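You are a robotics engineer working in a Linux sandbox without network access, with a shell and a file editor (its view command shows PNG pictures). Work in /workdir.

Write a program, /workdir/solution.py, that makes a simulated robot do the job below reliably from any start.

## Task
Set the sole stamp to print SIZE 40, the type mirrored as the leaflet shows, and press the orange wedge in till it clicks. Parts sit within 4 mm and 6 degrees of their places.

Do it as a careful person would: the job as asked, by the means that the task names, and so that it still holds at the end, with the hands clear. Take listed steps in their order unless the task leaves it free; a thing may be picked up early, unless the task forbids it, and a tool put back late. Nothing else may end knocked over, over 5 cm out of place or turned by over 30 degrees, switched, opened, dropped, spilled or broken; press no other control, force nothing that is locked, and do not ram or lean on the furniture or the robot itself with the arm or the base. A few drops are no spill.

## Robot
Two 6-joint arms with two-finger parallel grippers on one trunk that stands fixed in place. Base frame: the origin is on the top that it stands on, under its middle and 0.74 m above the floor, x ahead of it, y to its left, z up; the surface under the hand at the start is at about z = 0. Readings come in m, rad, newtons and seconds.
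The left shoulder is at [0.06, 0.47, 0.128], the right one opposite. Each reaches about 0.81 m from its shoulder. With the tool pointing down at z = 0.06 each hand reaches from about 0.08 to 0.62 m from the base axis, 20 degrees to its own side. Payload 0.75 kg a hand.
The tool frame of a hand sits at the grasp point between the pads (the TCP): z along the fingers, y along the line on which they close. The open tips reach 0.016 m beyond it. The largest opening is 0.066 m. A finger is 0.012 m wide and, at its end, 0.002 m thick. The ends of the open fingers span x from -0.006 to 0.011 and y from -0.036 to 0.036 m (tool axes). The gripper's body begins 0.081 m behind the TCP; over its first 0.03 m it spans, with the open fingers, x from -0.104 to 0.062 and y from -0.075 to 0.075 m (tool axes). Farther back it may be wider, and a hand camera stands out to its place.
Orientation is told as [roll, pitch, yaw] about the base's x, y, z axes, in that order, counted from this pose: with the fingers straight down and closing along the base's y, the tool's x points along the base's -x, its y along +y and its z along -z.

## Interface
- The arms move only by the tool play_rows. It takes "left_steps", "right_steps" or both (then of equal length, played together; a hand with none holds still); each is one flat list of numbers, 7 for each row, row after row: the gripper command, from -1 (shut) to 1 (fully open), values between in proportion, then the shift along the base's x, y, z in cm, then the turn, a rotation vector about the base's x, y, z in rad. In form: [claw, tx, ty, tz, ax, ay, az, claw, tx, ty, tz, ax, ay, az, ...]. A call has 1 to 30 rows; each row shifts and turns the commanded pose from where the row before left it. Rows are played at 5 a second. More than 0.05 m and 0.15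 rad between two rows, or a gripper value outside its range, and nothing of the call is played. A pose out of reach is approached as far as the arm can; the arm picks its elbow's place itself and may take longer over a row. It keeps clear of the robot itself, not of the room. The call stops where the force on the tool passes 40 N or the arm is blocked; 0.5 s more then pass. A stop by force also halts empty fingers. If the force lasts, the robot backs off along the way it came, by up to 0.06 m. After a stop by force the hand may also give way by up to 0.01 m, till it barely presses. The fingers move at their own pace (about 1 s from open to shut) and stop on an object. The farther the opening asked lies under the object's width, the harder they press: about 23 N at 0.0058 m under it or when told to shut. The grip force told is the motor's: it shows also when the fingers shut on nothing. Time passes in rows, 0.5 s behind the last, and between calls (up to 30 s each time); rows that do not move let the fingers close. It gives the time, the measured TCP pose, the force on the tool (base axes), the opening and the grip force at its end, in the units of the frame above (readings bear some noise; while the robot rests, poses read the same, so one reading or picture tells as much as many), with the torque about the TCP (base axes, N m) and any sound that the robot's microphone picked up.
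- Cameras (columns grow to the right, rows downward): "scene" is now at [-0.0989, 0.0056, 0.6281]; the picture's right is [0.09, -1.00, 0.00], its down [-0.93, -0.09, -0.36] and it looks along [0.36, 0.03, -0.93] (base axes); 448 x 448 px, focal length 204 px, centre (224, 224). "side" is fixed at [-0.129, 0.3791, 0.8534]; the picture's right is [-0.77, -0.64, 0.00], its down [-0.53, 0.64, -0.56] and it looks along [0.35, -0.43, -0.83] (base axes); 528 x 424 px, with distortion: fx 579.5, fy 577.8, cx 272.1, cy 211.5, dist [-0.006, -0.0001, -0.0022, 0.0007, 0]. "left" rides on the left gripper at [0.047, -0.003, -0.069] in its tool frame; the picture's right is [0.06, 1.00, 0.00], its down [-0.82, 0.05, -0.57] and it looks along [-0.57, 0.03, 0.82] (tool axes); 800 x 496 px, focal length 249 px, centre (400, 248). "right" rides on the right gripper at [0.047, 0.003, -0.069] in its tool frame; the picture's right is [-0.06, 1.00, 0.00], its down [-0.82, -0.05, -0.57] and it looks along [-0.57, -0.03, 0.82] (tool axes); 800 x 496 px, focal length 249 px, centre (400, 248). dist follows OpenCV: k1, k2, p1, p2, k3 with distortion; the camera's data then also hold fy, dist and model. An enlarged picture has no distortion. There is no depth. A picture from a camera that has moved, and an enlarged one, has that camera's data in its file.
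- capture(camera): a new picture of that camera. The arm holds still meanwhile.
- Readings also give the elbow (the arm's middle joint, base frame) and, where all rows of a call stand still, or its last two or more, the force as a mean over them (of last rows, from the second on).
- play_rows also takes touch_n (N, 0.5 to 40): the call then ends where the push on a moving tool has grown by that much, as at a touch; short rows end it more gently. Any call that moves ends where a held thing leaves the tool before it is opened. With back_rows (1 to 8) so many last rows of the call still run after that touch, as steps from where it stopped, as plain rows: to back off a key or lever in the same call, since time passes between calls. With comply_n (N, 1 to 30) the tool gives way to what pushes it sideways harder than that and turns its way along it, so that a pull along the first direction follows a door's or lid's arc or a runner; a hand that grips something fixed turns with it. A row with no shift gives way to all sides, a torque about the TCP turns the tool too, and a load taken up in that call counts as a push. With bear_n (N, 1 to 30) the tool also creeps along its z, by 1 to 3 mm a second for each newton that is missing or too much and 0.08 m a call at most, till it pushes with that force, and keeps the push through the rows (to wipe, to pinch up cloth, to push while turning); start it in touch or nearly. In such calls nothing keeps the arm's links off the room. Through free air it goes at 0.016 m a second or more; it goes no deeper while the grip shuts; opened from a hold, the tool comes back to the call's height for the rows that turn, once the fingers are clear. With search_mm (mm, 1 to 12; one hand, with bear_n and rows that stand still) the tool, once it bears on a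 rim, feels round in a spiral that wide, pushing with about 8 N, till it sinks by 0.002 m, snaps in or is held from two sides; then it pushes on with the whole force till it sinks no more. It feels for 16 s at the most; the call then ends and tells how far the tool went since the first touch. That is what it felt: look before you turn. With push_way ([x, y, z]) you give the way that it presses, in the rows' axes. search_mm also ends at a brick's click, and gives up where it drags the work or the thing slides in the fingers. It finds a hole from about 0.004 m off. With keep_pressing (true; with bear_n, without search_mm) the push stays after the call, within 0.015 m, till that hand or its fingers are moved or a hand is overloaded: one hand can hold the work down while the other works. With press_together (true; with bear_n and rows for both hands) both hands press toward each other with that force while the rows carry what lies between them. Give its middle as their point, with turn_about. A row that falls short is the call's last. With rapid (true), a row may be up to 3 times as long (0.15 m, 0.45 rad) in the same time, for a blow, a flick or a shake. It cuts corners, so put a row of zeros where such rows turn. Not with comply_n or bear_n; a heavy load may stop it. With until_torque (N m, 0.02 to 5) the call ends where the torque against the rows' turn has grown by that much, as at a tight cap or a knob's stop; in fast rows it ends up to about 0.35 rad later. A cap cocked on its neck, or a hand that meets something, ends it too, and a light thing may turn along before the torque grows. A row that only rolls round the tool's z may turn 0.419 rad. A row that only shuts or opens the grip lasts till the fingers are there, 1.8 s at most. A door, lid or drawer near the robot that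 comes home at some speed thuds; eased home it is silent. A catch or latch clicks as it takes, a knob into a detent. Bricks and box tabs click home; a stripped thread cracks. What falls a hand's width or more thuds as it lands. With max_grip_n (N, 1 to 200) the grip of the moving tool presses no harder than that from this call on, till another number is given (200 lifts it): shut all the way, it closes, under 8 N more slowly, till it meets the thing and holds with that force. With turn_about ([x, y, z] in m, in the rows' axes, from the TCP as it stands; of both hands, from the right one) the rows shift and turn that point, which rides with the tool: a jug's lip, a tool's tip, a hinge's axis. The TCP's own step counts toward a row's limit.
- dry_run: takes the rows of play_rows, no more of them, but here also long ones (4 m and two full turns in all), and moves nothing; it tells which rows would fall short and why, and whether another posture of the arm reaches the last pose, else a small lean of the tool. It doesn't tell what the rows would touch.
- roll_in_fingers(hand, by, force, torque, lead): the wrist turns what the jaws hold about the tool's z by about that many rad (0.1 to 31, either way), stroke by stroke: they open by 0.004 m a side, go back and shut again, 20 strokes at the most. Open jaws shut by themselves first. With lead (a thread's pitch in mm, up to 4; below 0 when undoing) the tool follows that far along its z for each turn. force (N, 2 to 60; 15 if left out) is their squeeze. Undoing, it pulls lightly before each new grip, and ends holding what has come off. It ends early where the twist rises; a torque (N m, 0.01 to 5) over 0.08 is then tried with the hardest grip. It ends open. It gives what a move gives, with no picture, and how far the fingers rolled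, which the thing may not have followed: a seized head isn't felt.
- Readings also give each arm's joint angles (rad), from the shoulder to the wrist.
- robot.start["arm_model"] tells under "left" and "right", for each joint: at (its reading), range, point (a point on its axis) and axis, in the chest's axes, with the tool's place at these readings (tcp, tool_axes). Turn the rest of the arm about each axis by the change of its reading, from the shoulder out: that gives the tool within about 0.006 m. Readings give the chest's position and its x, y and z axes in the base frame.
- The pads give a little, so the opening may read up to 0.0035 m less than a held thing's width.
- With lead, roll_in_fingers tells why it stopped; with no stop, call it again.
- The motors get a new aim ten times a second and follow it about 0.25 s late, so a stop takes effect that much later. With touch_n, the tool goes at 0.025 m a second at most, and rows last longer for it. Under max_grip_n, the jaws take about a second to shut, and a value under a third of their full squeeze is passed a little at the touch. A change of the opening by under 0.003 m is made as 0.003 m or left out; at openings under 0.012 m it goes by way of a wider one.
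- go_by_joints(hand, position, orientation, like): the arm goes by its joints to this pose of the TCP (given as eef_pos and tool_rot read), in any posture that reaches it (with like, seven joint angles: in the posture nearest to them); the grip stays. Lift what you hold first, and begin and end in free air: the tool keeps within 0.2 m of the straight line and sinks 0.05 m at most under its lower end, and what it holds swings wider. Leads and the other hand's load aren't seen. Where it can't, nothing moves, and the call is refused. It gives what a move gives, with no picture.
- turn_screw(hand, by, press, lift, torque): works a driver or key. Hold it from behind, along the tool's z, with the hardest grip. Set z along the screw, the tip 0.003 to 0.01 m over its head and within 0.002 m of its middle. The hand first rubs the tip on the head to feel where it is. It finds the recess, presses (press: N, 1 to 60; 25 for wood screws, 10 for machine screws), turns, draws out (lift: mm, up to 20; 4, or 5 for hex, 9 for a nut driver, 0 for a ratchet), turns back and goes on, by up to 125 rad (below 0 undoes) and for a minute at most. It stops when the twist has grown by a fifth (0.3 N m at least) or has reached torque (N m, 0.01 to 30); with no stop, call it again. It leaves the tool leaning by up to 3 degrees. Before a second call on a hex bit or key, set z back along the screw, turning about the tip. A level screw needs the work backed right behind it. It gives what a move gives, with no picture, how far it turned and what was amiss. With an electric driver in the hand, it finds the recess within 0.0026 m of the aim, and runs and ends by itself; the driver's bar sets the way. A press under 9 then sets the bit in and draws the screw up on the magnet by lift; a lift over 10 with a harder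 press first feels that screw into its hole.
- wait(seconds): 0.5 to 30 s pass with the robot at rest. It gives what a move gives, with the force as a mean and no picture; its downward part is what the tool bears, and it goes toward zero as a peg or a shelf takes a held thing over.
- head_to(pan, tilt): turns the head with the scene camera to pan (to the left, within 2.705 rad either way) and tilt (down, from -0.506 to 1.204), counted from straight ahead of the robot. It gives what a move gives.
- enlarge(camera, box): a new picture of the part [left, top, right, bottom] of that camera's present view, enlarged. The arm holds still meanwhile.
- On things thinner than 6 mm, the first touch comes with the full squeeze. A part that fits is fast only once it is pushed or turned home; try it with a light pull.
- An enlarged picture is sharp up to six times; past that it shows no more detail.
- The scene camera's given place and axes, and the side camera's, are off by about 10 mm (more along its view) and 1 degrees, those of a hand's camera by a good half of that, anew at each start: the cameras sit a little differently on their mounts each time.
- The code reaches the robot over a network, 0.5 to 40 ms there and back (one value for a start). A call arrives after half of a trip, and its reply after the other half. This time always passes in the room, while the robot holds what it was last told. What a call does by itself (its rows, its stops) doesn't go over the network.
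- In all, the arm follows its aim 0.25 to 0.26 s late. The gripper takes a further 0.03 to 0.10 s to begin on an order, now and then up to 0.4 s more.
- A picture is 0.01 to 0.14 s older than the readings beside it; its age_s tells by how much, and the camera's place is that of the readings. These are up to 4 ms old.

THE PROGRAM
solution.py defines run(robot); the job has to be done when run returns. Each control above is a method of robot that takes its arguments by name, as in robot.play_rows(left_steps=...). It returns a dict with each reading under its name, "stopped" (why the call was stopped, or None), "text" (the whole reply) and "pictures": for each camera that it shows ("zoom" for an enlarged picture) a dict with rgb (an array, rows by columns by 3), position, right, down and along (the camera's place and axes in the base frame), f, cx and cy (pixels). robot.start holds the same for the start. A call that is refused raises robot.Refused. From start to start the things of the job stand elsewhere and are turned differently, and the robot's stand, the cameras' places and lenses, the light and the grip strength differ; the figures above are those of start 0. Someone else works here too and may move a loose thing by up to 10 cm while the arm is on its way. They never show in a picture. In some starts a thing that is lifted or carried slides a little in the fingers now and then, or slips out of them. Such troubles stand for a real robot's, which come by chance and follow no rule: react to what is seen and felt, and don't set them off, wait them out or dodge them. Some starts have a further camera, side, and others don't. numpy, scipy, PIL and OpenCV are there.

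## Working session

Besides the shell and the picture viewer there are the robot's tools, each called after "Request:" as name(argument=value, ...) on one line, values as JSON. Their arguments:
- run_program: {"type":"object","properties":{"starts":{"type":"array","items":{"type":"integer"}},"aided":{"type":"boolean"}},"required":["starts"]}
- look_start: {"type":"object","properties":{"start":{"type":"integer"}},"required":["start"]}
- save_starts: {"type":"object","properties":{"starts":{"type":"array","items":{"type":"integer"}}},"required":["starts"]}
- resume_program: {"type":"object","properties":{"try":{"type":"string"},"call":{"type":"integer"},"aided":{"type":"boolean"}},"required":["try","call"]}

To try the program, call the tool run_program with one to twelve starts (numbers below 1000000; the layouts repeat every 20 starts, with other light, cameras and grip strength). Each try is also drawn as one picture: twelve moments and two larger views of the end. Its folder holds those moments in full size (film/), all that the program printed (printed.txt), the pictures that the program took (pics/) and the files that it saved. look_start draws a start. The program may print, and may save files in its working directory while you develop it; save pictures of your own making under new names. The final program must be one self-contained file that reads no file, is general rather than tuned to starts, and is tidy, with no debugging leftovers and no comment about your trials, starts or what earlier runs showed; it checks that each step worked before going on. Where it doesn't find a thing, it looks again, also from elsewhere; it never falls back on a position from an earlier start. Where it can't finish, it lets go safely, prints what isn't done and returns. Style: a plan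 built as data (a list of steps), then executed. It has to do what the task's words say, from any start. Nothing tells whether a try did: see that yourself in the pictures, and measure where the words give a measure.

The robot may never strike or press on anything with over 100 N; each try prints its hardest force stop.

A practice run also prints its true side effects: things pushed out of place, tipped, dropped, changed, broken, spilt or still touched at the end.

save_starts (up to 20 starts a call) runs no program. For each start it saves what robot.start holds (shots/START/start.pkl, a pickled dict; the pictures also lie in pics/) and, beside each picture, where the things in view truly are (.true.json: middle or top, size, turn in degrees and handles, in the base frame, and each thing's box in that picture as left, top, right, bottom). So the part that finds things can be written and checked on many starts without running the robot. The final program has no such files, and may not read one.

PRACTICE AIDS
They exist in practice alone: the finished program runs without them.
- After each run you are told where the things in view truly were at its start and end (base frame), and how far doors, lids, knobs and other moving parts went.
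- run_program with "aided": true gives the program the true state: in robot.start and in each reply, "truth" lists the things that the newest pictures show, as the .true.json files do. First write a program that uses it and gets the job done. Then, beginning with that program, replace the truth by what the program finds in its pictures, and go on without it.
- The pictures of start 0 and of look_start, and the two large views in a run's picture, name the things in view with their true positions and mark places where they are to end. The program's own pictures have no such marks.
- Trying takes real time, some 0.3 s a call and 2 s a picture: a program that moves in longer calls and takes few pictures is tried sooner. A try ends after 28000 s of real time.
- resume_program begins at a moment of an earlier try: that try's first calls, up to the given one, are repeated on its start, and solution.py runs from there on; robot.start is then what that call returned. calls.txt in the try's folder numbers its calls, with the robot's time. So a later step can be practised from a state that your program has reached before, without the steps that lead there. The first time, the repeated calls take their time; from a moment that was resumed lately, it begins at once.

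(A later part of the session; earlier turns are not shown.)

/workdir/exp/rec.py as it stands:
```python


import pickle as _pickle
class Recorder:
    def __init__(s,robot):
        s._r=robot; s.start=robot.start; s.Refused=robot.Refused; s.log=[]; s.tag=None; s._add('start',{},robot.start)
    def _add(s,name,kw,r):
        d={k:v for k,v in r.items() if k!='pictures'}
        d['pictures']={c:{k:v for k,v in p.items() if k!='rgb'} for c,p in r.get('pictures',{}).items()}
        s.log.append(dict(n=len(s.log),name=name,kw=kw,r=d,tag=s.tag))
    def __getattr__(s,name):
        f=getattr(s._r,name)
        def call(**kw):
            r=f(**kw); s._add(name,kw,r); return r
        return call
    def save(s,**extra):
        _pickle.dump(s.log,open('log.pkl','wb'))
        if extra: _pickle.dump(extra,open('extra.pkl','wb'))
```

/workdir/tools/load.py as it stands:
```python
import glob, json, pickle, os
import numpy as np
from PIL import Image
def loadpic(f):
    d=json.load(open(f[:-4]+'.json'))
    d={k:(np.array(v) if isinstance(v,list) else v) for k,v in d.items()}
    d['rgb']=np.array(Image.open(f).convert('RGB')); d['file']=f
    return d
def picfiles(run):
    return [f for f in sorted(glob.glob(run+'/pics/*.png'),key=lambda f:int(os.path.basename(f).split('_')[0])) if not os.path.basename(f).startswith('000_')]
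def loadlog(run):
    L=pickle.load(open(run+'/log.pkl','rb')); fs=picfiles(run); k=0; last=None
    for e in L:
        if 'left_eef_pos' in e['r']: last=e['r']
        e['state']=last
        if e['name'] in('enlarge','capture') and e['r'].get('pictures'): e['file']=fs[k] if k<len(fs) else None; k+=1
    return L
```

Request:
run_program(starts=[33,35,39,41,42,46,51,55,57,59,64,70], aided=true)

```text
start 33: the program ran to its end; ended at 765 s after 289 calls; force stops 0; side effects: st i is still touched; picture: runs/024_start33/film.png
truly, at the start (base frame, m): type holder middle [0.296, 0.066, 0.014], turned 27.0 degrees; letter z type middle [0.325, -0.256, 0.021], turned 94.0 degrees; letter s type middle [0.302, -0.055, 0.008], turned -79.0 degrees; letter e type middle [0.227, -0.06, 0.007], turned -58.0 degrees; letter i type middle [0.382, -0.217, 0.013], turned 173.0 degrees; figure four type middle [0.221, 0.3, 0.021], turned -178.0 degrees; figure nought type middle [0.225, 0.181, 0.021], turned 38.0 degrees; type spacer middle [0.228, 0.394, 0.005], turned 79.0 degrees; lock wedge middle [0.31, 0.187, 0.016], turned -145.0 degrees; figure seven type middle [0.327, 0.27, 0.021], turned -90.0 degrees; stamp leaflet middle [0.523, 0.162, 0.133], turned -92.0 degrees; letter l type middle [0.255, -0.17, 0.021], turned -90.0 degrees; figure board middle [0.285, 0.27, 0.004], turned -90.0 degrees; letter r type middle [0.327, -0.17, 0.021], turned -90.0 degrees; letter board middle [0.285, -0.17, 0.004], turned -90.0 degrees; figure three type middle [0.255, 0.324, 0.021], turned -90.0 degrees
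truly, at the end (base frame, m): type holder middle [0.296, 0.066, 0.014], turned 27.0 degrees; letter z type middle [0.308, 0.055, 0.029], turned 27.0 degrees; letter s type middle [0.302, -0.055, 0.008], turned -79.0 degrees; letter e type middle [0.294, 0.048, 0.029], turned 27.0 degrees; letter i type middle [0.324, 0.064, 0.051], turned 29.0 degrees; figure four type middle [0.27, 0.036, 0.029], turned 27.0 degrees; figure nought type middle [0.255, 0.028, 0.029], turned 27.0 degrees; type spacer middle [0.283, 0.043, 0.028], turned -153.0 degrees; lock wedge middle [0.31, 0.187, 0.016], turned -141.0 degrees; figure seven type middle [0.327, 0.27, 0.021], turned -90.0 degrees; figure board middle [0.285, 0.27, 0.004], turned -90.0 degrees; letter r type middle [0.327, -0.17, 0.021], turned -90.0 degrees; stamp leaflet middle [0.575, 0.162, 0.133], turned -93.0 degrees; letter board middle [0.285, -0.17, 0.004], turned -90.0 degrees; letter l type middle [0.255, -0.17, 0.021], turned -90.0 degrees; figure three type middle [0.255, 0.324, 0.021], turned -90.0 degrees
Trouble: the E is not where it was
Trouble: the I has slid too far in the fingers
Trouble: the I has slid too far in the fingers
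Trouble: no free way for the left arm
Trouble: no free way for the left arm
Traceback (most recent call last):
  File "solution.py", line 2305, in run
    try: _run(robot)
         ~~~~^^^^^^^
  File "solution.py", line 2188, in run
    any(attempt(job, Job.recover) for _ in range(3))
    ~~~^^^^^^^^^^^^^^^^^^^^^^^^^^^^^^^^^^^^^^^^^^^^^
  File "solution.py", line 2188, in <genexpr>
    any(attempt(job, Job.recover) for _ in range(3))
        ~~~~~~~^^^^^^^^^^^^^^^^^^
  File "solution.py", line 2301, in attempt
    if _NT[0]>=5: raise RuntimeError('too many troubles')
                  ^^^^^^^^^^^^^^^^^^^^^^^^^^^^^^^^^^^^^^^
RuntimeError: too many troubles

cpu 140

start 35: the program ran to its end; ended at 844 s after 328 calls; force stops 0; side effects: none; picture: runs/024_start35/film.png
truly, at the start (base frame, m): type holder middle [0.288, 0.064, 0.014], turned 83.0 degrees; letter z type middle [0.239, -0.288, 0.009], turned -138.0 degrees; letter s type middle [0.165, -0.119, 0.008], turned 53.0 degrees; letter e type middle [0.368, -0.181, 0.021], turned -9.0 degrees; letter i type middle [0.202, -0.217, 0.021], turned -65.0 degrees; figure four type middle [0.272, 0.4, 0.013], turned -65.0 degrees; figure nought type middle [0.234, 0.246, 0.021], turned 31.0 degrees; type spacer middle [0.314, 0.377, 0.012], turned -85.0 degrees; lock wedge middle [0.356, 0.318, 0.016], turned -162.0 degrees; figure seven type middle [0.327, 0.27, 0.021], turned -90.0 degrees; letter r type middle [0.327, -0.17, 0.021], turned -90.0 degrees; figure board middle [0.285, 0.27, 0.004], turned -90.0 degrees; figure three type middle [0.255, 0.324, 0.021], turned -90.0 degrees; letter l type middle [0.255, -0.17, 0.021], turned -90.0 degrees; letter board middle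 [0.285, -0.17, 0.004], turned -90.0 degrees; stamp leaflet middle [0.551, -0.012, 0.133], turned -88.0 degrees
truly, at the end (base frame, m): type holder middle [0.288, 0.064, 0.014], turned 83.0 degrees; letter z type middle [0.304, 0.068, 0.029], turned 83.0 degrees; letter s type middle [0.307, 0.096, 0.029], turned 83.0 degrees; letter e type middle [0.302, 0.053, 0.029], turned 83.0 degrees; letter i type middle [0.306, 0.082, 0.029], turned -97.0 degrees; figure four type middle [0.299, 0.027, 0.029], turned 83.0 degrees; figure nought type middle [0.297, 0.01, 0.029], turned 83.0 degrees; type spacer middle [0.301, 0.041, 0.028], turned -97.0 degrees; lock wedge middle [0.309, 0.114, 0.033], turned -96.0 degrees; figure three type middle [0.255, 0.324, 0.021], turned -90.0 degrees; figure seven type middle [0.327, 0.27, 0.021], turned -90.0 degrees; figure board middle [0.285, 0.27, 0.004], turned -90.0 degrees; letter l type middle [0.255, -0.17, 0.021], turned -90.0 degrees; letter r type middle [0.327, -0.17, 0.021], turned -90.0 degrees; letter board middle [0.285, -0.17, 0.004], turned -90.0 degrees
Trouble: the S is not where it was
Done: the type is set and the wedge has clicked in.
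cpu 139

start 39: the program ran to its end; ended at 700 s after 295 calls; force stops 0; side effects: none; picture: runs/024_start39/film.png
truly, at the start (base frame, m): type holder middle [0.306, 0.044, 0.014], turned 137.0 degrees; letter z type middle [0.211, -0.202, 0.021], turned -170.0 degrees; letter s type middle [0.263, -0.212, 0.021], turned -77.0 degrees; letter e type middle [0.369, -0.187, 0.021], turned -127.0 degrees; letter i type middle [0.325, -0.131, 0.021], turned 29.0 degrees; figure four type middle [0.313, 0.321, 0.021], turned 155.0 degrees; figure nought type middle [0.369, 0.261, 0.021], turned 122.0 degrees; type spacer middle [0.203, 0.273, 0.02], turned -28.0 degrees; lock wedge middle [0.293, 0.209, 0.016], turned -67.0 degrees; letter r type middle [0.327, -0.17, 0.021], turned -90.0 degrees; figure seven type middle [0.327, 0.27, 0.021], turned -90.0 degrees; letter l type middle [0.255, -0.17, 0.021], turned -90.0 degrees; letter board middle [0.285, -0.17, 0.004], turned -90.0 degrees; figure board middle [0.285, 0.27, 0.004], turned -90.0 degrees; figure three type middle [0.255, 0.324, 0.021], turned -90.0 degrees; stamp leaflet middle [0.559, 0.085, 0.133], turned -93.0 degrees
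truly, at the end (base frame, m): type holder middle [0.306, 0.044, 0.014], turned 137.0 degrees; letter z type middle [0.312, 0.059, 0.029], turned -43.0 degrees; letter s type middle [0.292, 0.078, 0.029], turned -43.0 degrees; letter e type middle [0.324, 0.048, 0.029], turned 137.0 degrees; letter i type middle [0.302, 0.068, 0.029], turned -43.0 degrees; figure four type middle [0.343, 0.03, 0.029], turned 137.0 degrees; figure nought type middle [0.356, 0.019, 0.029], turned 137.0 degrees; type spacer middle [0.332, 0.04, 0.028], turned -43.0 degrees; lock wedge middle [0.279, 0.09, 0.033], turned -43.0 degrees; figure three type middle [0.255, 0.324, 0.021], turned -90.0 degrees; figure seven type middle [0.327, 0.27, 0.021], turned -90.0 degrees; figure board middle [0.285, 0.27, 0.004], turned -90.0 degrees; letter l type middle [0.255, -0.17, 0.021], turned -90.0 degrees; letter r type middle [0.327, -0.17, 0.021], turned -90.0 degrees; letter board middle [0.285, -0.17, 0.004], turned -90.0 degrees
Trouble: the right arm stopped: stopped in row 11 (right hand): the held thing left the tool; the commanded pose is now the measured one
Done: the type is set and the wedge has clicked in.
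cpu 121

start 41: the program ran to its end; ended at 765 s after 292 calls; force stops 0; side effects: none; picture: runs/024_start41/film.png
truly, at the start (base frame, m): type holder middle [0.268, 0.001, 0.014], turned -96.0 degrees; letter z type middle [0.2, -0.1, 0.011], turned 171.0 degrees; letter s type middle [0.16, -0.26, 0.021], turned 177.0 degrees; letter e type middle [0.219, -0.179, 0.021], turned 87.0 degrees; letter i type middle [0.325, -0.342, 0.011], turned 10.0 degrees; figure four type middle [0.198, 0.337, 0.013], turned 10.0 degrees; figure nought type middle [0.302, 0.168, 0.021], turned -45.0 degrees; type spacer middle [0.245, 0.288, 0.02], turned -89.0 degrees; lock wedge middle [0.142, 0.226, 0.014], turned -180.0 degrees; stamp leaflet middle [0.471, -0.075, 0.133], turned -89.0 degrees; letter r type middle [0.277, -0.22, 0.021], turned -90.0 degrees; figure seven type middle [0.277, 0.22, 0.021], turned -90.0 degrees; letter board middle [0.235, -0.22, 0.004], turned -90.0 degrees; letter l type middle [0.205, -0.22, 0.021], turned -90.0 degrees; figure board middle [0.235, 0.22, 0.004], turned -90.0 degrees; figure three type middle [0.205, 0.274, 0.021], turned -90.0 degrees
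truly, at the end (base frame, m): type holder middle [0.268, 0.001, 0.014], turned -96.0 degrees; letter z type middle [0.252, -0.003, 0.029], turned -96.0 degrees; letter s type middle [0.249, -0.031, 0.029], turned 84.0 degrees; letter e type middle [0.254, 0.012, 0.029], turned -96.0 degrees; letter i type middle [0.25, -0.017, 0.029], turned 84.0 degrees; figure four type middle [0.256, 0.039, 0.029], turned -96.0 degrees; figure nought type middle [0.258, 0.055, 0.029], turned 84.0 degrees; type spacer middle [0.255, 0.024, 0.028], turned -96.0 degrees; lock wedge middle [0.247, -0.049, 0.033], turned -96.0 degrees; figure three type middle [0.205, 0.274, 0.021], turned -90.0 degrees; letter l type middle [0.205, -0.22, 0.021], turned -90.0 degrees; letter r type middle [0.277, -0.22, 0.021], turned -90.0 degrees; figure seven type middle [0.277, 0.22, 0.021], turned -90.0 degrees; letter board middle [0.235, -0.22, 0.004], turned -90.0 degrees; figure board middle [0.235, 0.22, 0.004], turned -90.0 degrees; folded blue t-shirt middle [0.204, 0.788, 0.037], turned -89.0 degrees
Done: the type is set and the wedge has clicked in.
cpu 117

start 42: the program ran to its end; ended at 596 s after 244 calls; force stops 0; side effects: none; picture: runs/024_start42/film.png
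truly, at the start (base frame, m): type holder middle [0.184, 0.0, 0.014], turned 90.0 degrees; letter z type middle [0.134, -0.285, 0.009], turned -68.0 degrees; letter s type middle [0.169, -0.227, 0.021], turned 0.0 degrees; letter e type middle [0.228, -0.278, 0.021], turned -115.0 degrees; letter i type middle [0.225, -0.149, 0.021], turned -71.0 degrees; figure four type middle [0.247, 0.309, 0.021], turned -116.0 degrees; figure nought type middle [0.298, 0.251, 0.021], turned 38.0 degrees; type spacer middle [0.16, 0.263, 0.02], turned 131.0 degrees; lock wedge middle [0.173, 0.131, 0.016], turned -94.0 degrees; letter r type middle [0.277, -0.22, 0.021], turned -90.0 degrees; stamp leaflet middle [0.465, 0.102, 0.133], turned -87.0 degrees; figure seven type middle [0.277, 0.22, 0.021], turned -90.0 degrees; letter l type middle [0.205, -0.22, 0.021], turned -90.0 degrees; letter board middle [0.235, -0.22, 0.004], turned -90.0 degrees; figure board middle [0.235, 0.22, 0.004], turned -90.0 degrees; figure three type middle [0.205, 0.274, 0.021], turned -90.0 degrees
truly, at the end (base frame, m): type holder middle [0.184, 0.0, 0.014], turned 90.0 degrees; letter z type middle [0.199, 0.006, 0.029], turned -90.0 degrees; letter s type middle [0.199, 0.033, 0.029], turned 90.0 degrees; letter e type middle [0.199, -0.01, 0.029], turned 90.0 degrees; letter i type middle [0.199, 0.02, 0.029], turned -90.0 degrees; figure four type middle [0.199, -0.036, 0.029], turned 90.0 degrees; figure nought type middle [0.199, -0.053, 0.029], turned 90.0 degrees; type spacer middle [0.199, -0.022, 0.028], turned 90.0 degrees; lock wedge middle [0.199, 0.052, 0.033], turned -90.0 degrees; figure three type middle [0.205, 0.274, 0.021], turned -90.0 degrees; letter l type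 middle [0.205, -0.22, 0.021], turned -90.0 degrees; figure seven type middle [0.277, 0.22, 0.021], turned -90.0 degrees; letter r type middle [0.277, -0.22, 0.021], turned -90.0 degrees; figure board middle [0.235, 0.22, 0.004], turned -90.0 degrees; letter board middle [0.235, -0.22, 0.004], turned -90.0 degrees; folded blue t-shirt middle [0.204, 0.788, 0.037], turned -89.0 degrees
Done: the type is set and the wedge has clicked in.
cpu 103

start 46: the program ran to its end; ended at 644 s after 275 calls; force stops 0; side effects: none; picture: runs/024_start46/film.png
truly, at the start (base frame, m): type holder middle [0.288, 0.008, 0.014], turned 84.0 degrees; letter z type middle [0.224, -0.147, 0.009], turned 2.0 degrees; letter s type middle [0.419, -0.254, 0.021], turned 34.0 degrees; letter e type middle [0.402, -0.3, 0.021], turned 148.0 degrees; letter i type middle [0.341, -0.164, 0.021], turned -93.0 degrees; figure four type middle [0.357, 0.336, 0.01], turned 144.0 degrees; figure nought type middle [0.417, 0.214, 0.021], turned 142.0 degrees; type spacer middle [0.369, 0.356, 0.012], turned 100.0 degrees; lock wedge middle [0.27, 0.205, 0.016], turned 177.0 degrees; figure seven type middle [0.377, 0.22, 0.021], turned -90.0 degrees; letter l type middle [0.305, -0.22, 0.021], turned -90.0 degrees; letter r type middle [0.377, -0.22, 0.021], turned -90.0 degrees; figure board middle [0.335, 0.22, 0.004], turned -90.0 degrees; letter board middle [0.335, -0.22, 0.004], turned -90.0 degrees; figure three type middle [0.305, 0.274, 0.021], turned -90.0 degrees; stamp leaflet middle [0.609, 0.026, 0.133], turned -88.0 degrees
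truly, at the end (base frame, m): type holder middle [0.288, 0.008, 0.014], turned 84.0 degrees; letter z type middle [0.303, 0.013, 0.029], turned 84.0 degrees; letter s type middle [0.306, 0.04, 0.029], turned -95.0 degrees; letter e type middle [0.302, -0.003, 0.029], turned 84.0 degrees; letter i type middle [0.305, 0.027, 0.029], turned -96.0 degrees; figure four type middle [0.299, -0.029, 0.029], turned 84.0 degrees; figure nought type middle [0.298, -0.046, 0.029], turned -96.0 degrees; type spacer middle [0.301, -0.015, 0.028], turned 84.0 degrees; lock wedge middle [0.308, 0.058, 0.033], turned -96.0 degrees; figure three type middle [0.305, 0.274, 0.021], turned -90.0 degrees; letter l type middle [0.305, -0.22, 0.021], turned -90.0 degrees; figure board middle [0.335, 0.22, 0.004], turned -90.0 degrees; figure seven type middle [0.377, 0.22, 0.021], turned -90.0 degrees; letter board middle [0.335, -0.22, 0.004], turned -90.0 degrees; letter r type middle [0.377, -0.22, 0.021], turned -90.0 degrees; folded blue t-shirt middle [0.305, 0.788, 0.037], turned -89.0 degrees
Done: the type is set and the wedge has clicked in.
cpu 105

start 51: the program ran to its end; ended at 25 s after 8 calls; force stops 0; side effects: none; picture: runs/024_start51/film.png
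truly, at the start (base frame, m): type holder middle [0.21, -0.039, 0.014], turned 65.0 degrees; letter z type middle [0.192, -0.152, 0.011], turned -9.0 degrees; letter s type middle [0.316, -0.3, 0.021], turned 124.0 degrees; letter e type middle [0.217, -0.375, 0.011], turned -82.0 degrees; letter i type middle [0.117, -0.254, 0.011], turned 84.0 degrees; figure four type middle [0.211, 0.284, 0.011], turned -177.0 degrees; figure nought type middle [0.171, 0.168, 0.021], turned -70.0 degrees; type spacer middle [0.23, 0.189, 0.02], turned 95.0 degrees; lock wedge middle [0.332, 0.069, 0.011], turned -34.0 degrees; stamp leaflet middle [0.468, -0.058, 0.133], turned -93.0 degrees; letter r type middle [0.277, -0.27, 0.021], turned -90.0 degrees; figure seven type middle [0.277, 0.17, 0.021], turned -90.0 degrees; letter l type middle [0.205, -0.27, 0.021], turned -90.0 degrees; letter board middle [0.235, -0.27, 0.004], turned -90.0 degrees; figure board middle [0.235, 0.17, 0.004], turned -90.0 degrees; figure three type middle [0.205, 0.224, 0.021], turned -90.0 degrees
truly, at the end (base frame, m): type holder middle [0.21, -0.039, 0.014], turned 65.0 degrees; letter z type middle [0.192, -0.152, 0.011], turned -9.0 degrees; letter s type middle [0.316, -0.3, 0.021], turned 124.0 degrees; letter e type middle [0.217, -0.375, 0.011], turned -82.0 degrees; letter i type middle [0.117, -0.254, 0.011], turned 84.0 degrees; figure four type middle [0.211, 0.284, 0.011], turned -177.0 degrees; figure nought type middle [0.171, 0.168, 0.021], turned -70.0 degrees; type spacer middle [0.23, 0.189, 0.02], turned 95.0 degrees; lock wedge middle [0.332, 0.069, 0.011], turned -34.0 degrees; letter l type middle [0.205, -0.27, 0.021], turned -90.0 degrees; letter r type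 middle [0.277, -0.27, 0.021], turned -90.0 degrees; letter board middle [0.235, -0.27, 0.004], turned -90.0 degrees; figure three type middle [0.205, 0.224, 0.021], turned -90.0 degrees; figure seven type middle [0.277, 0.17, 0.021], turned -90.0 degrees; figure board middle [0.235, 0.17, 0.004], turned -90.0 degrees; folded blue t-shirt middle [0.205, 0.738, 0.037], turned -89.0 degrees
Trouble: the holder is not in view
Trouble: the holder is not in view
Trouble: the holder is not in view
Trouble: the holder is not in view
Not done: calibrate the cameras and arms; set the 0 into the holder; set the 4 into the holder; set the spacer into the holder; set the E into the holder; set the Z into the holder; set the I into the holder; set the S into the holder; check the type; set the wedge into the holder; press the wedge in till it clicks; check the locked row
cpu 20

start 55: the program ran to its end; ended at 689 s after 284 calls; force stops 0; side effects: none; picture: runs/024_start55/film.png
truly, at the start (base frame, m): type holder middle [0.288, 0.064, 0.014], turned 83.0 degrees; letter z type middle [0.239, -0.288, 0.009], turned -138.0 degrees; letter s type middle [0.165, -0.119, 0.008], turned 53.0 degrees; letter e type middle [0.368, -0.181, 0.021], turned -9.0 degrees; letter i type middle [0.202, -0.217, 0.021], turned -65.0 degrees; figure four type middle [0.272, 0.4, 0.013], turned -65.0 degrees; figure nought type middle [0.234, 0.246, 0.021], turned 31.0 degrees; type spacer middle [0.314, 0.377, 0.012], turned -85.0 degrees; lock wedge middle [0.356, 0.318, 0.016], turned -162.0 degrees; letter r type middle [0.327, -0.17, 0.021], turned -90.0 degrees; letter l type middle [0.255, -0.17, 0.021], turned -90.0 degrees; letter board middle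 [0.285, -0.17, 0.004], turned -90.0 degrees; stamp leaflet middle [0.551, -0.012, 0.133], turned -88.0 degrees; figure seven type middle [0.327, 0.27, 0.021], turned -90.0 degrees; figure three type middle [0.255, 0.324, 0.021], turned -90.0 degrees; figure board middle [0.285, 0.27, 0.004], turned -90.0 degrees
truly, at the end (base frame, m): type holder middle [0.288, 0.064, 0.014], turned 83.0 degrees; letter z type middle [0.304, 0.068, 0.029], turned 83.0 degrees; letter s type middle [0.307, 0.096, 0.029], turned 84.0 degrees; letter e type middle [0.302, 0.053, 0.029], turned 83.0 degrees; letter i type middle [0.306, 0.082, 0.029], turned -97.0 degrees; figure four type middle [0.299, 0.027, 0.029], turned 83.0 degrees; figure nought type middle [0.297, 0.01, 0.029], turned 83.0 degrees; type spacer middle [0.301, 0.041, 0.028], turned -97.0 degrees; lock wedge middle [0.309, 0.114, 0.033], turned -96.0 degrees; figure three type middle [0.254, 0.323, 0.021], turned -90.0 degrees; figure seven type middle [0.326, 0.27, 0.021], turned -90.0 degrees; figure board middle [0.284, 0.27, 0.004], turned -90.0 degrees; letter l type middle [0.255, -0.17, 0.021], turned -90.0 degrees; letter r type middle [0.327, -0.17, 0.021], turned -90.0 degrees; letter board middle [0.285, -0.17, 0.004], turned -90.0 degrees
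Done: the type is set and the wedge has clicked in.
cpu 111

start 57: the program ran to its end; ended at 763 s after 290 calls; force stops 0; side effects: none; picture: runs/024_start57/film.png
truly, at the start (base frame, m): type holder middle [0.378, -0.008, 0.014], turned -107.0 degrees; letter z type middle [0.346, -0.267, 0.021], turned -79.0 degrees; letter s type middle [0.265, -0.111, 0.008], turned -26.0 degrees; letter e type middle [0.377, -0.166, 0.021], turned -90.0 degrees; letter i type middle [0.438, -0.202, 0.006], turned 77.0 degrees; figure four type middle [0.362, 0.345, 0.013], turned 121.0 degrees; figure nought type middle [0.337, 0.162, 0.021], turned -81.0 degrees; type spacer middle [0.351, 0.299, 0.02], turned 155.0 degrees; lock wedge middle [0.42, 0.3, 0.016], turned 1.0 degrees; figure seven type middle [0.377, 0.22, 0.021], turned -90.0 degrees; figure board middle [0.335, 0.22, 0.004], turned -90.0 degrees; figure three type middle [0.305, 0.274, 0.021], turned -90.0 degrees; letter l type middle [0.305, -0.22, 0.021], turned -90.0 degrees; letter r type middle [0.377, -0.22, 0.021], turned -90.0 degrees; letter board middle [0.335, -0.22, 0.004], turned -90.0 degrees; stamp leaflet middle [0.596, -0.031, 0.133], turned -86.0 degrees
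truly, at the end (base frame, m): type holder middle [0.378, -0.008, 0.014], turned -107.0 degrees; letter z type middle [0.362, -0.009, 0.029], turned 73.0 degrees; letter s type middle [0.354, -0.036, 0.029], turned 73.0 degrees; letter e type middle [0.367, 0.005, 0.029], turned -107.0 degrees; letter i type middle [0.358, -0.023, 0.029], turned 73.0 degrees; figure four type middle [0.374, 0.031, 0.029], turned -107.0 degrees; figure nought type middle [0.378, 0.047, 0.029], turned 73.0 degrees; type spacer middle [0.369, 0.017, 0.028], turned 73.0 degrees; lock wedge middle [0.349, -0.053, 0.033], turned -107.0 degrees; figure three type middle [0.305, 0.274, 0.021], turned -90.0 degrees; letter l type middle [0.305, -0.22, 0.021], turned -90.0 degrees; figure board middle [0.335, 0.22, 0.004], turned -90.0 degrees; figure seven type middle [0.377, 0.22, 0.021], turned -90.0 degrees; letter board middle [0.335, -0.22, 0.004], turned -90.0 degrees; letter r type middle [0.377, -0.22, 0.021], turned -90.0 degrees; folded blue t-shirt middle [0.304, 0.788, 0.037], turned -89.0 degrees
Trouble: the right arm stopped: stopped in row 6 (right hand): the held thing left the tool; the commanded pose is now the measured one
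Done: the type is set and the wedge has clicked in.
cpu 119

start 59: the program ran to its end; ended at 644 s after 270 calls; force stops 0; side effects: none; picture: runs/024_start59/film.png
truly, at the start (base frame, m): type holder middle [0.306, 0.044, 0.014], turned 137.0 degrees; letter z type middle [0.211, -0.202, 0.021], turned -170.0 degrees; letter s type middle [0.263, -0.212, 0.021], turned -77.0 degrees; letter e type middle [0.369, -0.187, 0.021], turned -127.0 degrees; letter i type middle [0.325, -0.131, 0.021], turned 29.0 degrees; figure four type middle [0.313, 0.321, 0.021], turned 155.0 degrees; figure nought type middle [0.369, 0.261, 0.021], turned 122.0 degrees; type spacer middle [0.203, 0.273, 0.02], turned -28.0 degrees; lock wedge middle [0.293, 0.209, 0.016], turned -67.0 degrees; letter l type middle [0.255, -0.17, 0.021], turned -90.0 degrees; letter r type middle [0.327, -0.17, 0.021], turned -90.0 degrees; figure seven type middle [0.327, 0.27, 0.021], turned -90.0 degrees; letter board middle [0.285, -0.17, 0.004], turned -90.0 degrees; figure board middle [0.285, 0.27, 0.004], turned -90.0 degrees; figure three type middle [0.255, 0.324, 0.021], turned -90.0 degrees; stamp leaflet middle [0.559, 0.085, 0.133], turned -93.0 degrees
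truly, at the end (base frame, m): type holder middle [0.306, 0.044, 0.014], turned 137.0 degrees; letter z type middle [0.312, 0.059, 0.029], turned -43.0 degrees; letter s type middle [0.292, 0.077, 0.029], turned -43.0 degrees; letter e type middle [0.324, 0.048, 0.029], turned 137.0 degrees; letter i type middle [0.302, 0.068, 0.029], turned 137.0 degrees; figure four type middle [0.343, 0.03, 0.029], turned 137.0 degrees; figure nought type middle [0.355, 0.019, 0.029], turned 137.0 degrees; type spacer middle [0.332, 0.04, 0.028], turned -43.0 degrees; lock wedge middle [0.279, 0.09, 0.033], turned -44.0 degrees; figure three type middle [0.255, 0.324, 0.021], turned -90.0 degrees; figure seven type middle [0.327, 0.27, 0.021], turned -90.0 degrees; figure board middle [0.285, 0.27, 0.004], turned -90.0 degrees; letter l type middle [0.255, -0.17, 0.021], turned -90.0 degrees; letter r type middle [0.327, -0.17, 0.021], turned -90.0 degrees; letter board middle [0.285, -0.17, 0.004], turned -90.0 degrees
Trouble: the fingers met something on their way down to the I
Trouble: the wedge is not where it was
Done: the type is set and the wedge has clicked in.
cpu 118

start 64: the program ran to its end; ended at 678 s after 273 calls; force stops 0; side effects: none; picture: runs/024_start64/film.png
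truly, at the start (base frame, m): type holder middle [0.317, -0.005, 0.014], turned 122.0 degrees; letter z type middle [0.452, -0.222, 0.009], turned 61.0 degrees; letter s type middle [0.416, -0.153, 0.021], turned -64.0 degrees; letter e type middle [0.302, -0.332, 0.007], turned -170.0 degrees; letter i type middle [0.286, -0.142, 0.021], turned -130.0 degrees; figure four type middle [0.305, 0.22, 0.021], turned -90.0 degrees; figure nought type middle [0.264, 0.21, 0.021], turned 61.0 degrees; type spacer middle [0.375, 0.34, 0.012], turned -44.0 degrees; lock wedge middle [0.239, 0.255, 0.012], turned -180.0 degrees; figure seven type middle [0.377, 0.22, 0.021], turned -90.0 degrees; figure three type middle [0.305, 0.274, 0.021], turned -90.0 degrees; figure board middle [0.335, 0.22, 0.004], turned -90.0 degrees; letter l type middle [0.305, -0.22, 0.021], turned -90.0 degrees; letter r type middle [0.377, -0.22, 0.021], turned -90.0 degrees; letter board middle [0.335, -0.22, 0.004], turned -90.0 degrees; stamp leaflet middle [0.591, 0.059, 0.133], turned -79.0 degrees
truly, at the end (base frame, m): type holder middle [0.317, -0.005, 0.014], turned 122.0 degrees; letter z type middle [0.326, 0.008, 0.029], turned -58.0 degrees; letter s type middle [0.312, 0.032, 0.029], turned -58.0 degrees; letter e type middle [0.335, -0.005, 0.029], turned 122.0 degrees; letter i type middle [0.319, 0.02, 0.029], turned -58.0 degrees; figure four type middle [0.349, -0.027, 0.029], turned 122.0 degrees; figure nought type middle [0.358, -0.041, 0.029], turned 122.0 degrees; type spacer middle [0.341, -0.015, 0.028], turned -58.0 degrees; lock wedge middle [0.303, 0.048, 0.033], turned -58.0 degrees; figure three type middle [0.305, 0.274, 0.021], turned -90.0 degrees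; letter l type middle [0.305, -0.22, 0.021], turned -90.0 degrees; letter board middle [0.335, -0.22, 0.004], turned -90.0 degrees; figure board middle [0.335, 0.22, 0.004], turned -90.0 degrees; letter r type middle [0.377, -0.22, 0.021], turned -90.0 degrees; figure seven type middle [0.377, 0.22, 0.021], turned -90.0 degrees; folded blue t-shirt middle [0.305, 0.788, 0.037], turned -89.0 degrees
Trouble: the left arm stopped: stopped in row 18 (left hand): the held thing left the tool; the commanded pose is now the measured one
Done: the type is set and the wedge has clicked in.
cpu 112

start 70: the program ran to its end; ended at 719 s after 281 calls; force stops 0; side effects: none; picture: runs/024_start70/film.png
truly, at the start (base frame, m): type holder middle [0.264, 0.0, 0.014], turned -83.0 degrees; letter z type middle [0.225, -0.337, 0.009], turned 43.0 degrees; letter s type middle [0.228, -0.262, 0.021], turned -108.0 degrees; letter e type middle [0.118, -0.197, 0.007], turned -7.0 degrees; letter i type middle [0.187, -0.098, 0.006], turned -83.0 degrees; figure four type middle [0.254, 0.346, 0.013], turned -133.0 degrees; figure nought type middle [0.306, 0.298, 0.021], turned 88.0 degrees; type spacer middle [0.263, 0.298, 0.02], turned 68.0 degrees; lock wedge middle [0.165, 0.135, 0.016], turned -38.0 degrees; figure seven type middle [0.277, 0.22, 0.021], turned -90.0 degrees; figure board middle [0.235, 0.22, 0.004], turned -90.0 degrees; figure three type middle [0.205, 0.274, 0.021], turned -90.0 degrees; stamp leaflet middle [0.469, -0.016, 0.133], turned -88.0 degrees; letter r type middle [0.277, -0.22, 0.021], turned -90.0 degrees; letter l type middle [0.205, -0.22, 0.021], turned -90.0 degrees; letter board middle [0.235, -0.22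, 0.004], turned -90.0 degrees
truly, at the end (base frame, m): type holder middle [0.264, 0.0, 0.014], turned -83.0 degrees; letter z type middle [0.25, -0.008, 0.029], turned -83.0 degrees; letter s type middle [0.253, -0.035, 0.029], turned 97.0 degrees; letter e type middle [0.248, 0.008, 0.029], turned -83.0 degrees; letter i type middle [0.252, -0.022, 0.029], turned -83.0 degrees; figure four type middle [0.245, 0.034, 0.029], turned -83.0 degrees; figure nought type middle [0.242, 0.051, 0.029], turned -83.0 degrees; type spacer middle [0.246, 0.019, 0.028], turned -83.0 degrees; lock wedge middle [0.255, -0.053, 0.033], turned 97.0 degrees; figure three type middle [0.205, 0.274, 0.021], turned -90.0 degrees; letter l type middle [0.205, -0.22, 0.021], turned -90.0 degrees; figure seven type middle [0.277, 0.22, 0.021], turned -90.0 degrees; letter r type middle [0.277, -0.22, 0.021], turned -90.0 degrees; figure board middle [0.235, 0.22, 0.004], turned -90.0 degrees; letter board middle [0.235, -0.22, 0.004], turned -90.0 degrees; folded blue t-shirt middle [0.204, 0.788, 0.037], turned -89.0 degrees
Done: the type is set and the wedge has clicked in.
cpu 118
```

```bash
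cd /workdir && wc -l src/* && cat tools/build.sh tools/dev.py
```

```text
   196 src/a_geometry.py
   198 src/b_models.py
   240 src/c_edges.py
   239 src/d_arm.py
    65 src/e_landmarks.py
   221 src/f_pieces.py
   215 src/g_world.py
   256 src/h_planner.py
   282 src/i_looking.py
   227 src/j_job.py
    55 src/k_plan.py
  2194 total
#!/bin/sh
cd /workdir; if [ -z "$1" ]; then cat src/*.py > solution.py; else cat src/*.py exp/rec.py exp/dbg.py exp/$1.py > solution.py; fi; python3 -c "import solution" && wc -l solution.py
import sys,glob; sys.path.insert(0,'/workdir/tools')
from load import *
for _f in sorted(glob.glob('/workdir/src/*.py')): exec(compile(open(_f).read(),_f,'exec'))
np.set_printoptions(precision=2,suppress=True,linewidth=200)
def draw(shot,items,im=None,k=1):
    if im is None: im=cv2.resize(np.clip(shot.rgb,0,255).astype('u1'),None,fx=k,fy=k,interpolation=cv2.INTER_CUBIC)
    for model,T,*c in items:
        for l in model.lines(apply(np.linalg.inv(T),shot.eye)):
            u=(shot.project(apply(T,np.array(l[:2])))+0.5)*k-0.5
            if np.abs(u).max()<1e5: cv2.line(im,*[tuple((x*16).astype(int).tolist()) for x in u],c[0] if c else (255,0,0),1,cv2.LINE_AA,4)
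    return im
def grid(ims,cols,out='/tmp/a.png',size=None):
    if size: ims=[cv2.resize(i,size,interpolation=cv2.INTER_AREA) for i in ims]
    h=max(i.shape[0] for i in ims); w=max(i.shape[1] for i in ims); W=np.zeros((h*((len(ims)+cols-1)//cols),w*cols,3),'u1')
    for k,i in enumerate(ims): W[(k//cols)*h:(k//cols)*h+i.shape[0],(k%cols)*w:(k%cols)*w+i.shape[1]]=i
    Image.fromarray(W).save(out)
def label(im,t):
    im=np.ascontiguousarray(im); cv2.putText(im,t,(2,12),cv2.FONT_HERSHEY_SIMPLEX,0.42,(255,0,255),1,cv2.LINE_AA); return im
def true_holder(truth):
    th=[t for t in truth if t['name']=='type holder'][0]; Rh=rot(Z*th['yaw']*DEG)
    return pose(Rh,np.array(th['centre'])*[1,1,0]+Rh@[0,-0.015,0.028])
exec(compile(open('/workdir/exp/dbg.py').read().split('import pickle as _pk, os as _os')[1],'dbg','exec')); import pickle as _pk; _REC=[None]
def state(run,n):
    fs=[f for f in sorted(glob.glob(run+'/state_*.pkl')) if int(f[-7:-4])<=n]; return _restore(fs[-1])
def shot_at(job,L,n):
    e=L[n]; cam=e['kw']['camera']; pic=loadpic(e['file'])
    if cam=='scene': return Shot(pic,job.head.camera(None,job.head.errors)),None
    arm=job.arms[cam=='right']; arm.read(e['state'])
    return Shot(pic,arm.camera(arm.q,arm.errors),[(s,T,0.7*MM) for s,T in finger_solids(arm.T,arm.gap)]),arm
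def rel(T): return f'{T[:3,3]/MM} up{upward(T).astype(int)} lean{lean(T)/DEG:.1f} hd{heading(T)/DEG:.1f}'
def rd(r): return f'{r.part.name}:{"xyz"[np.abs(upward(r.T)).argmax()]}{int(upward(r.T).sum()):+d}={r.score:.2f}'
```

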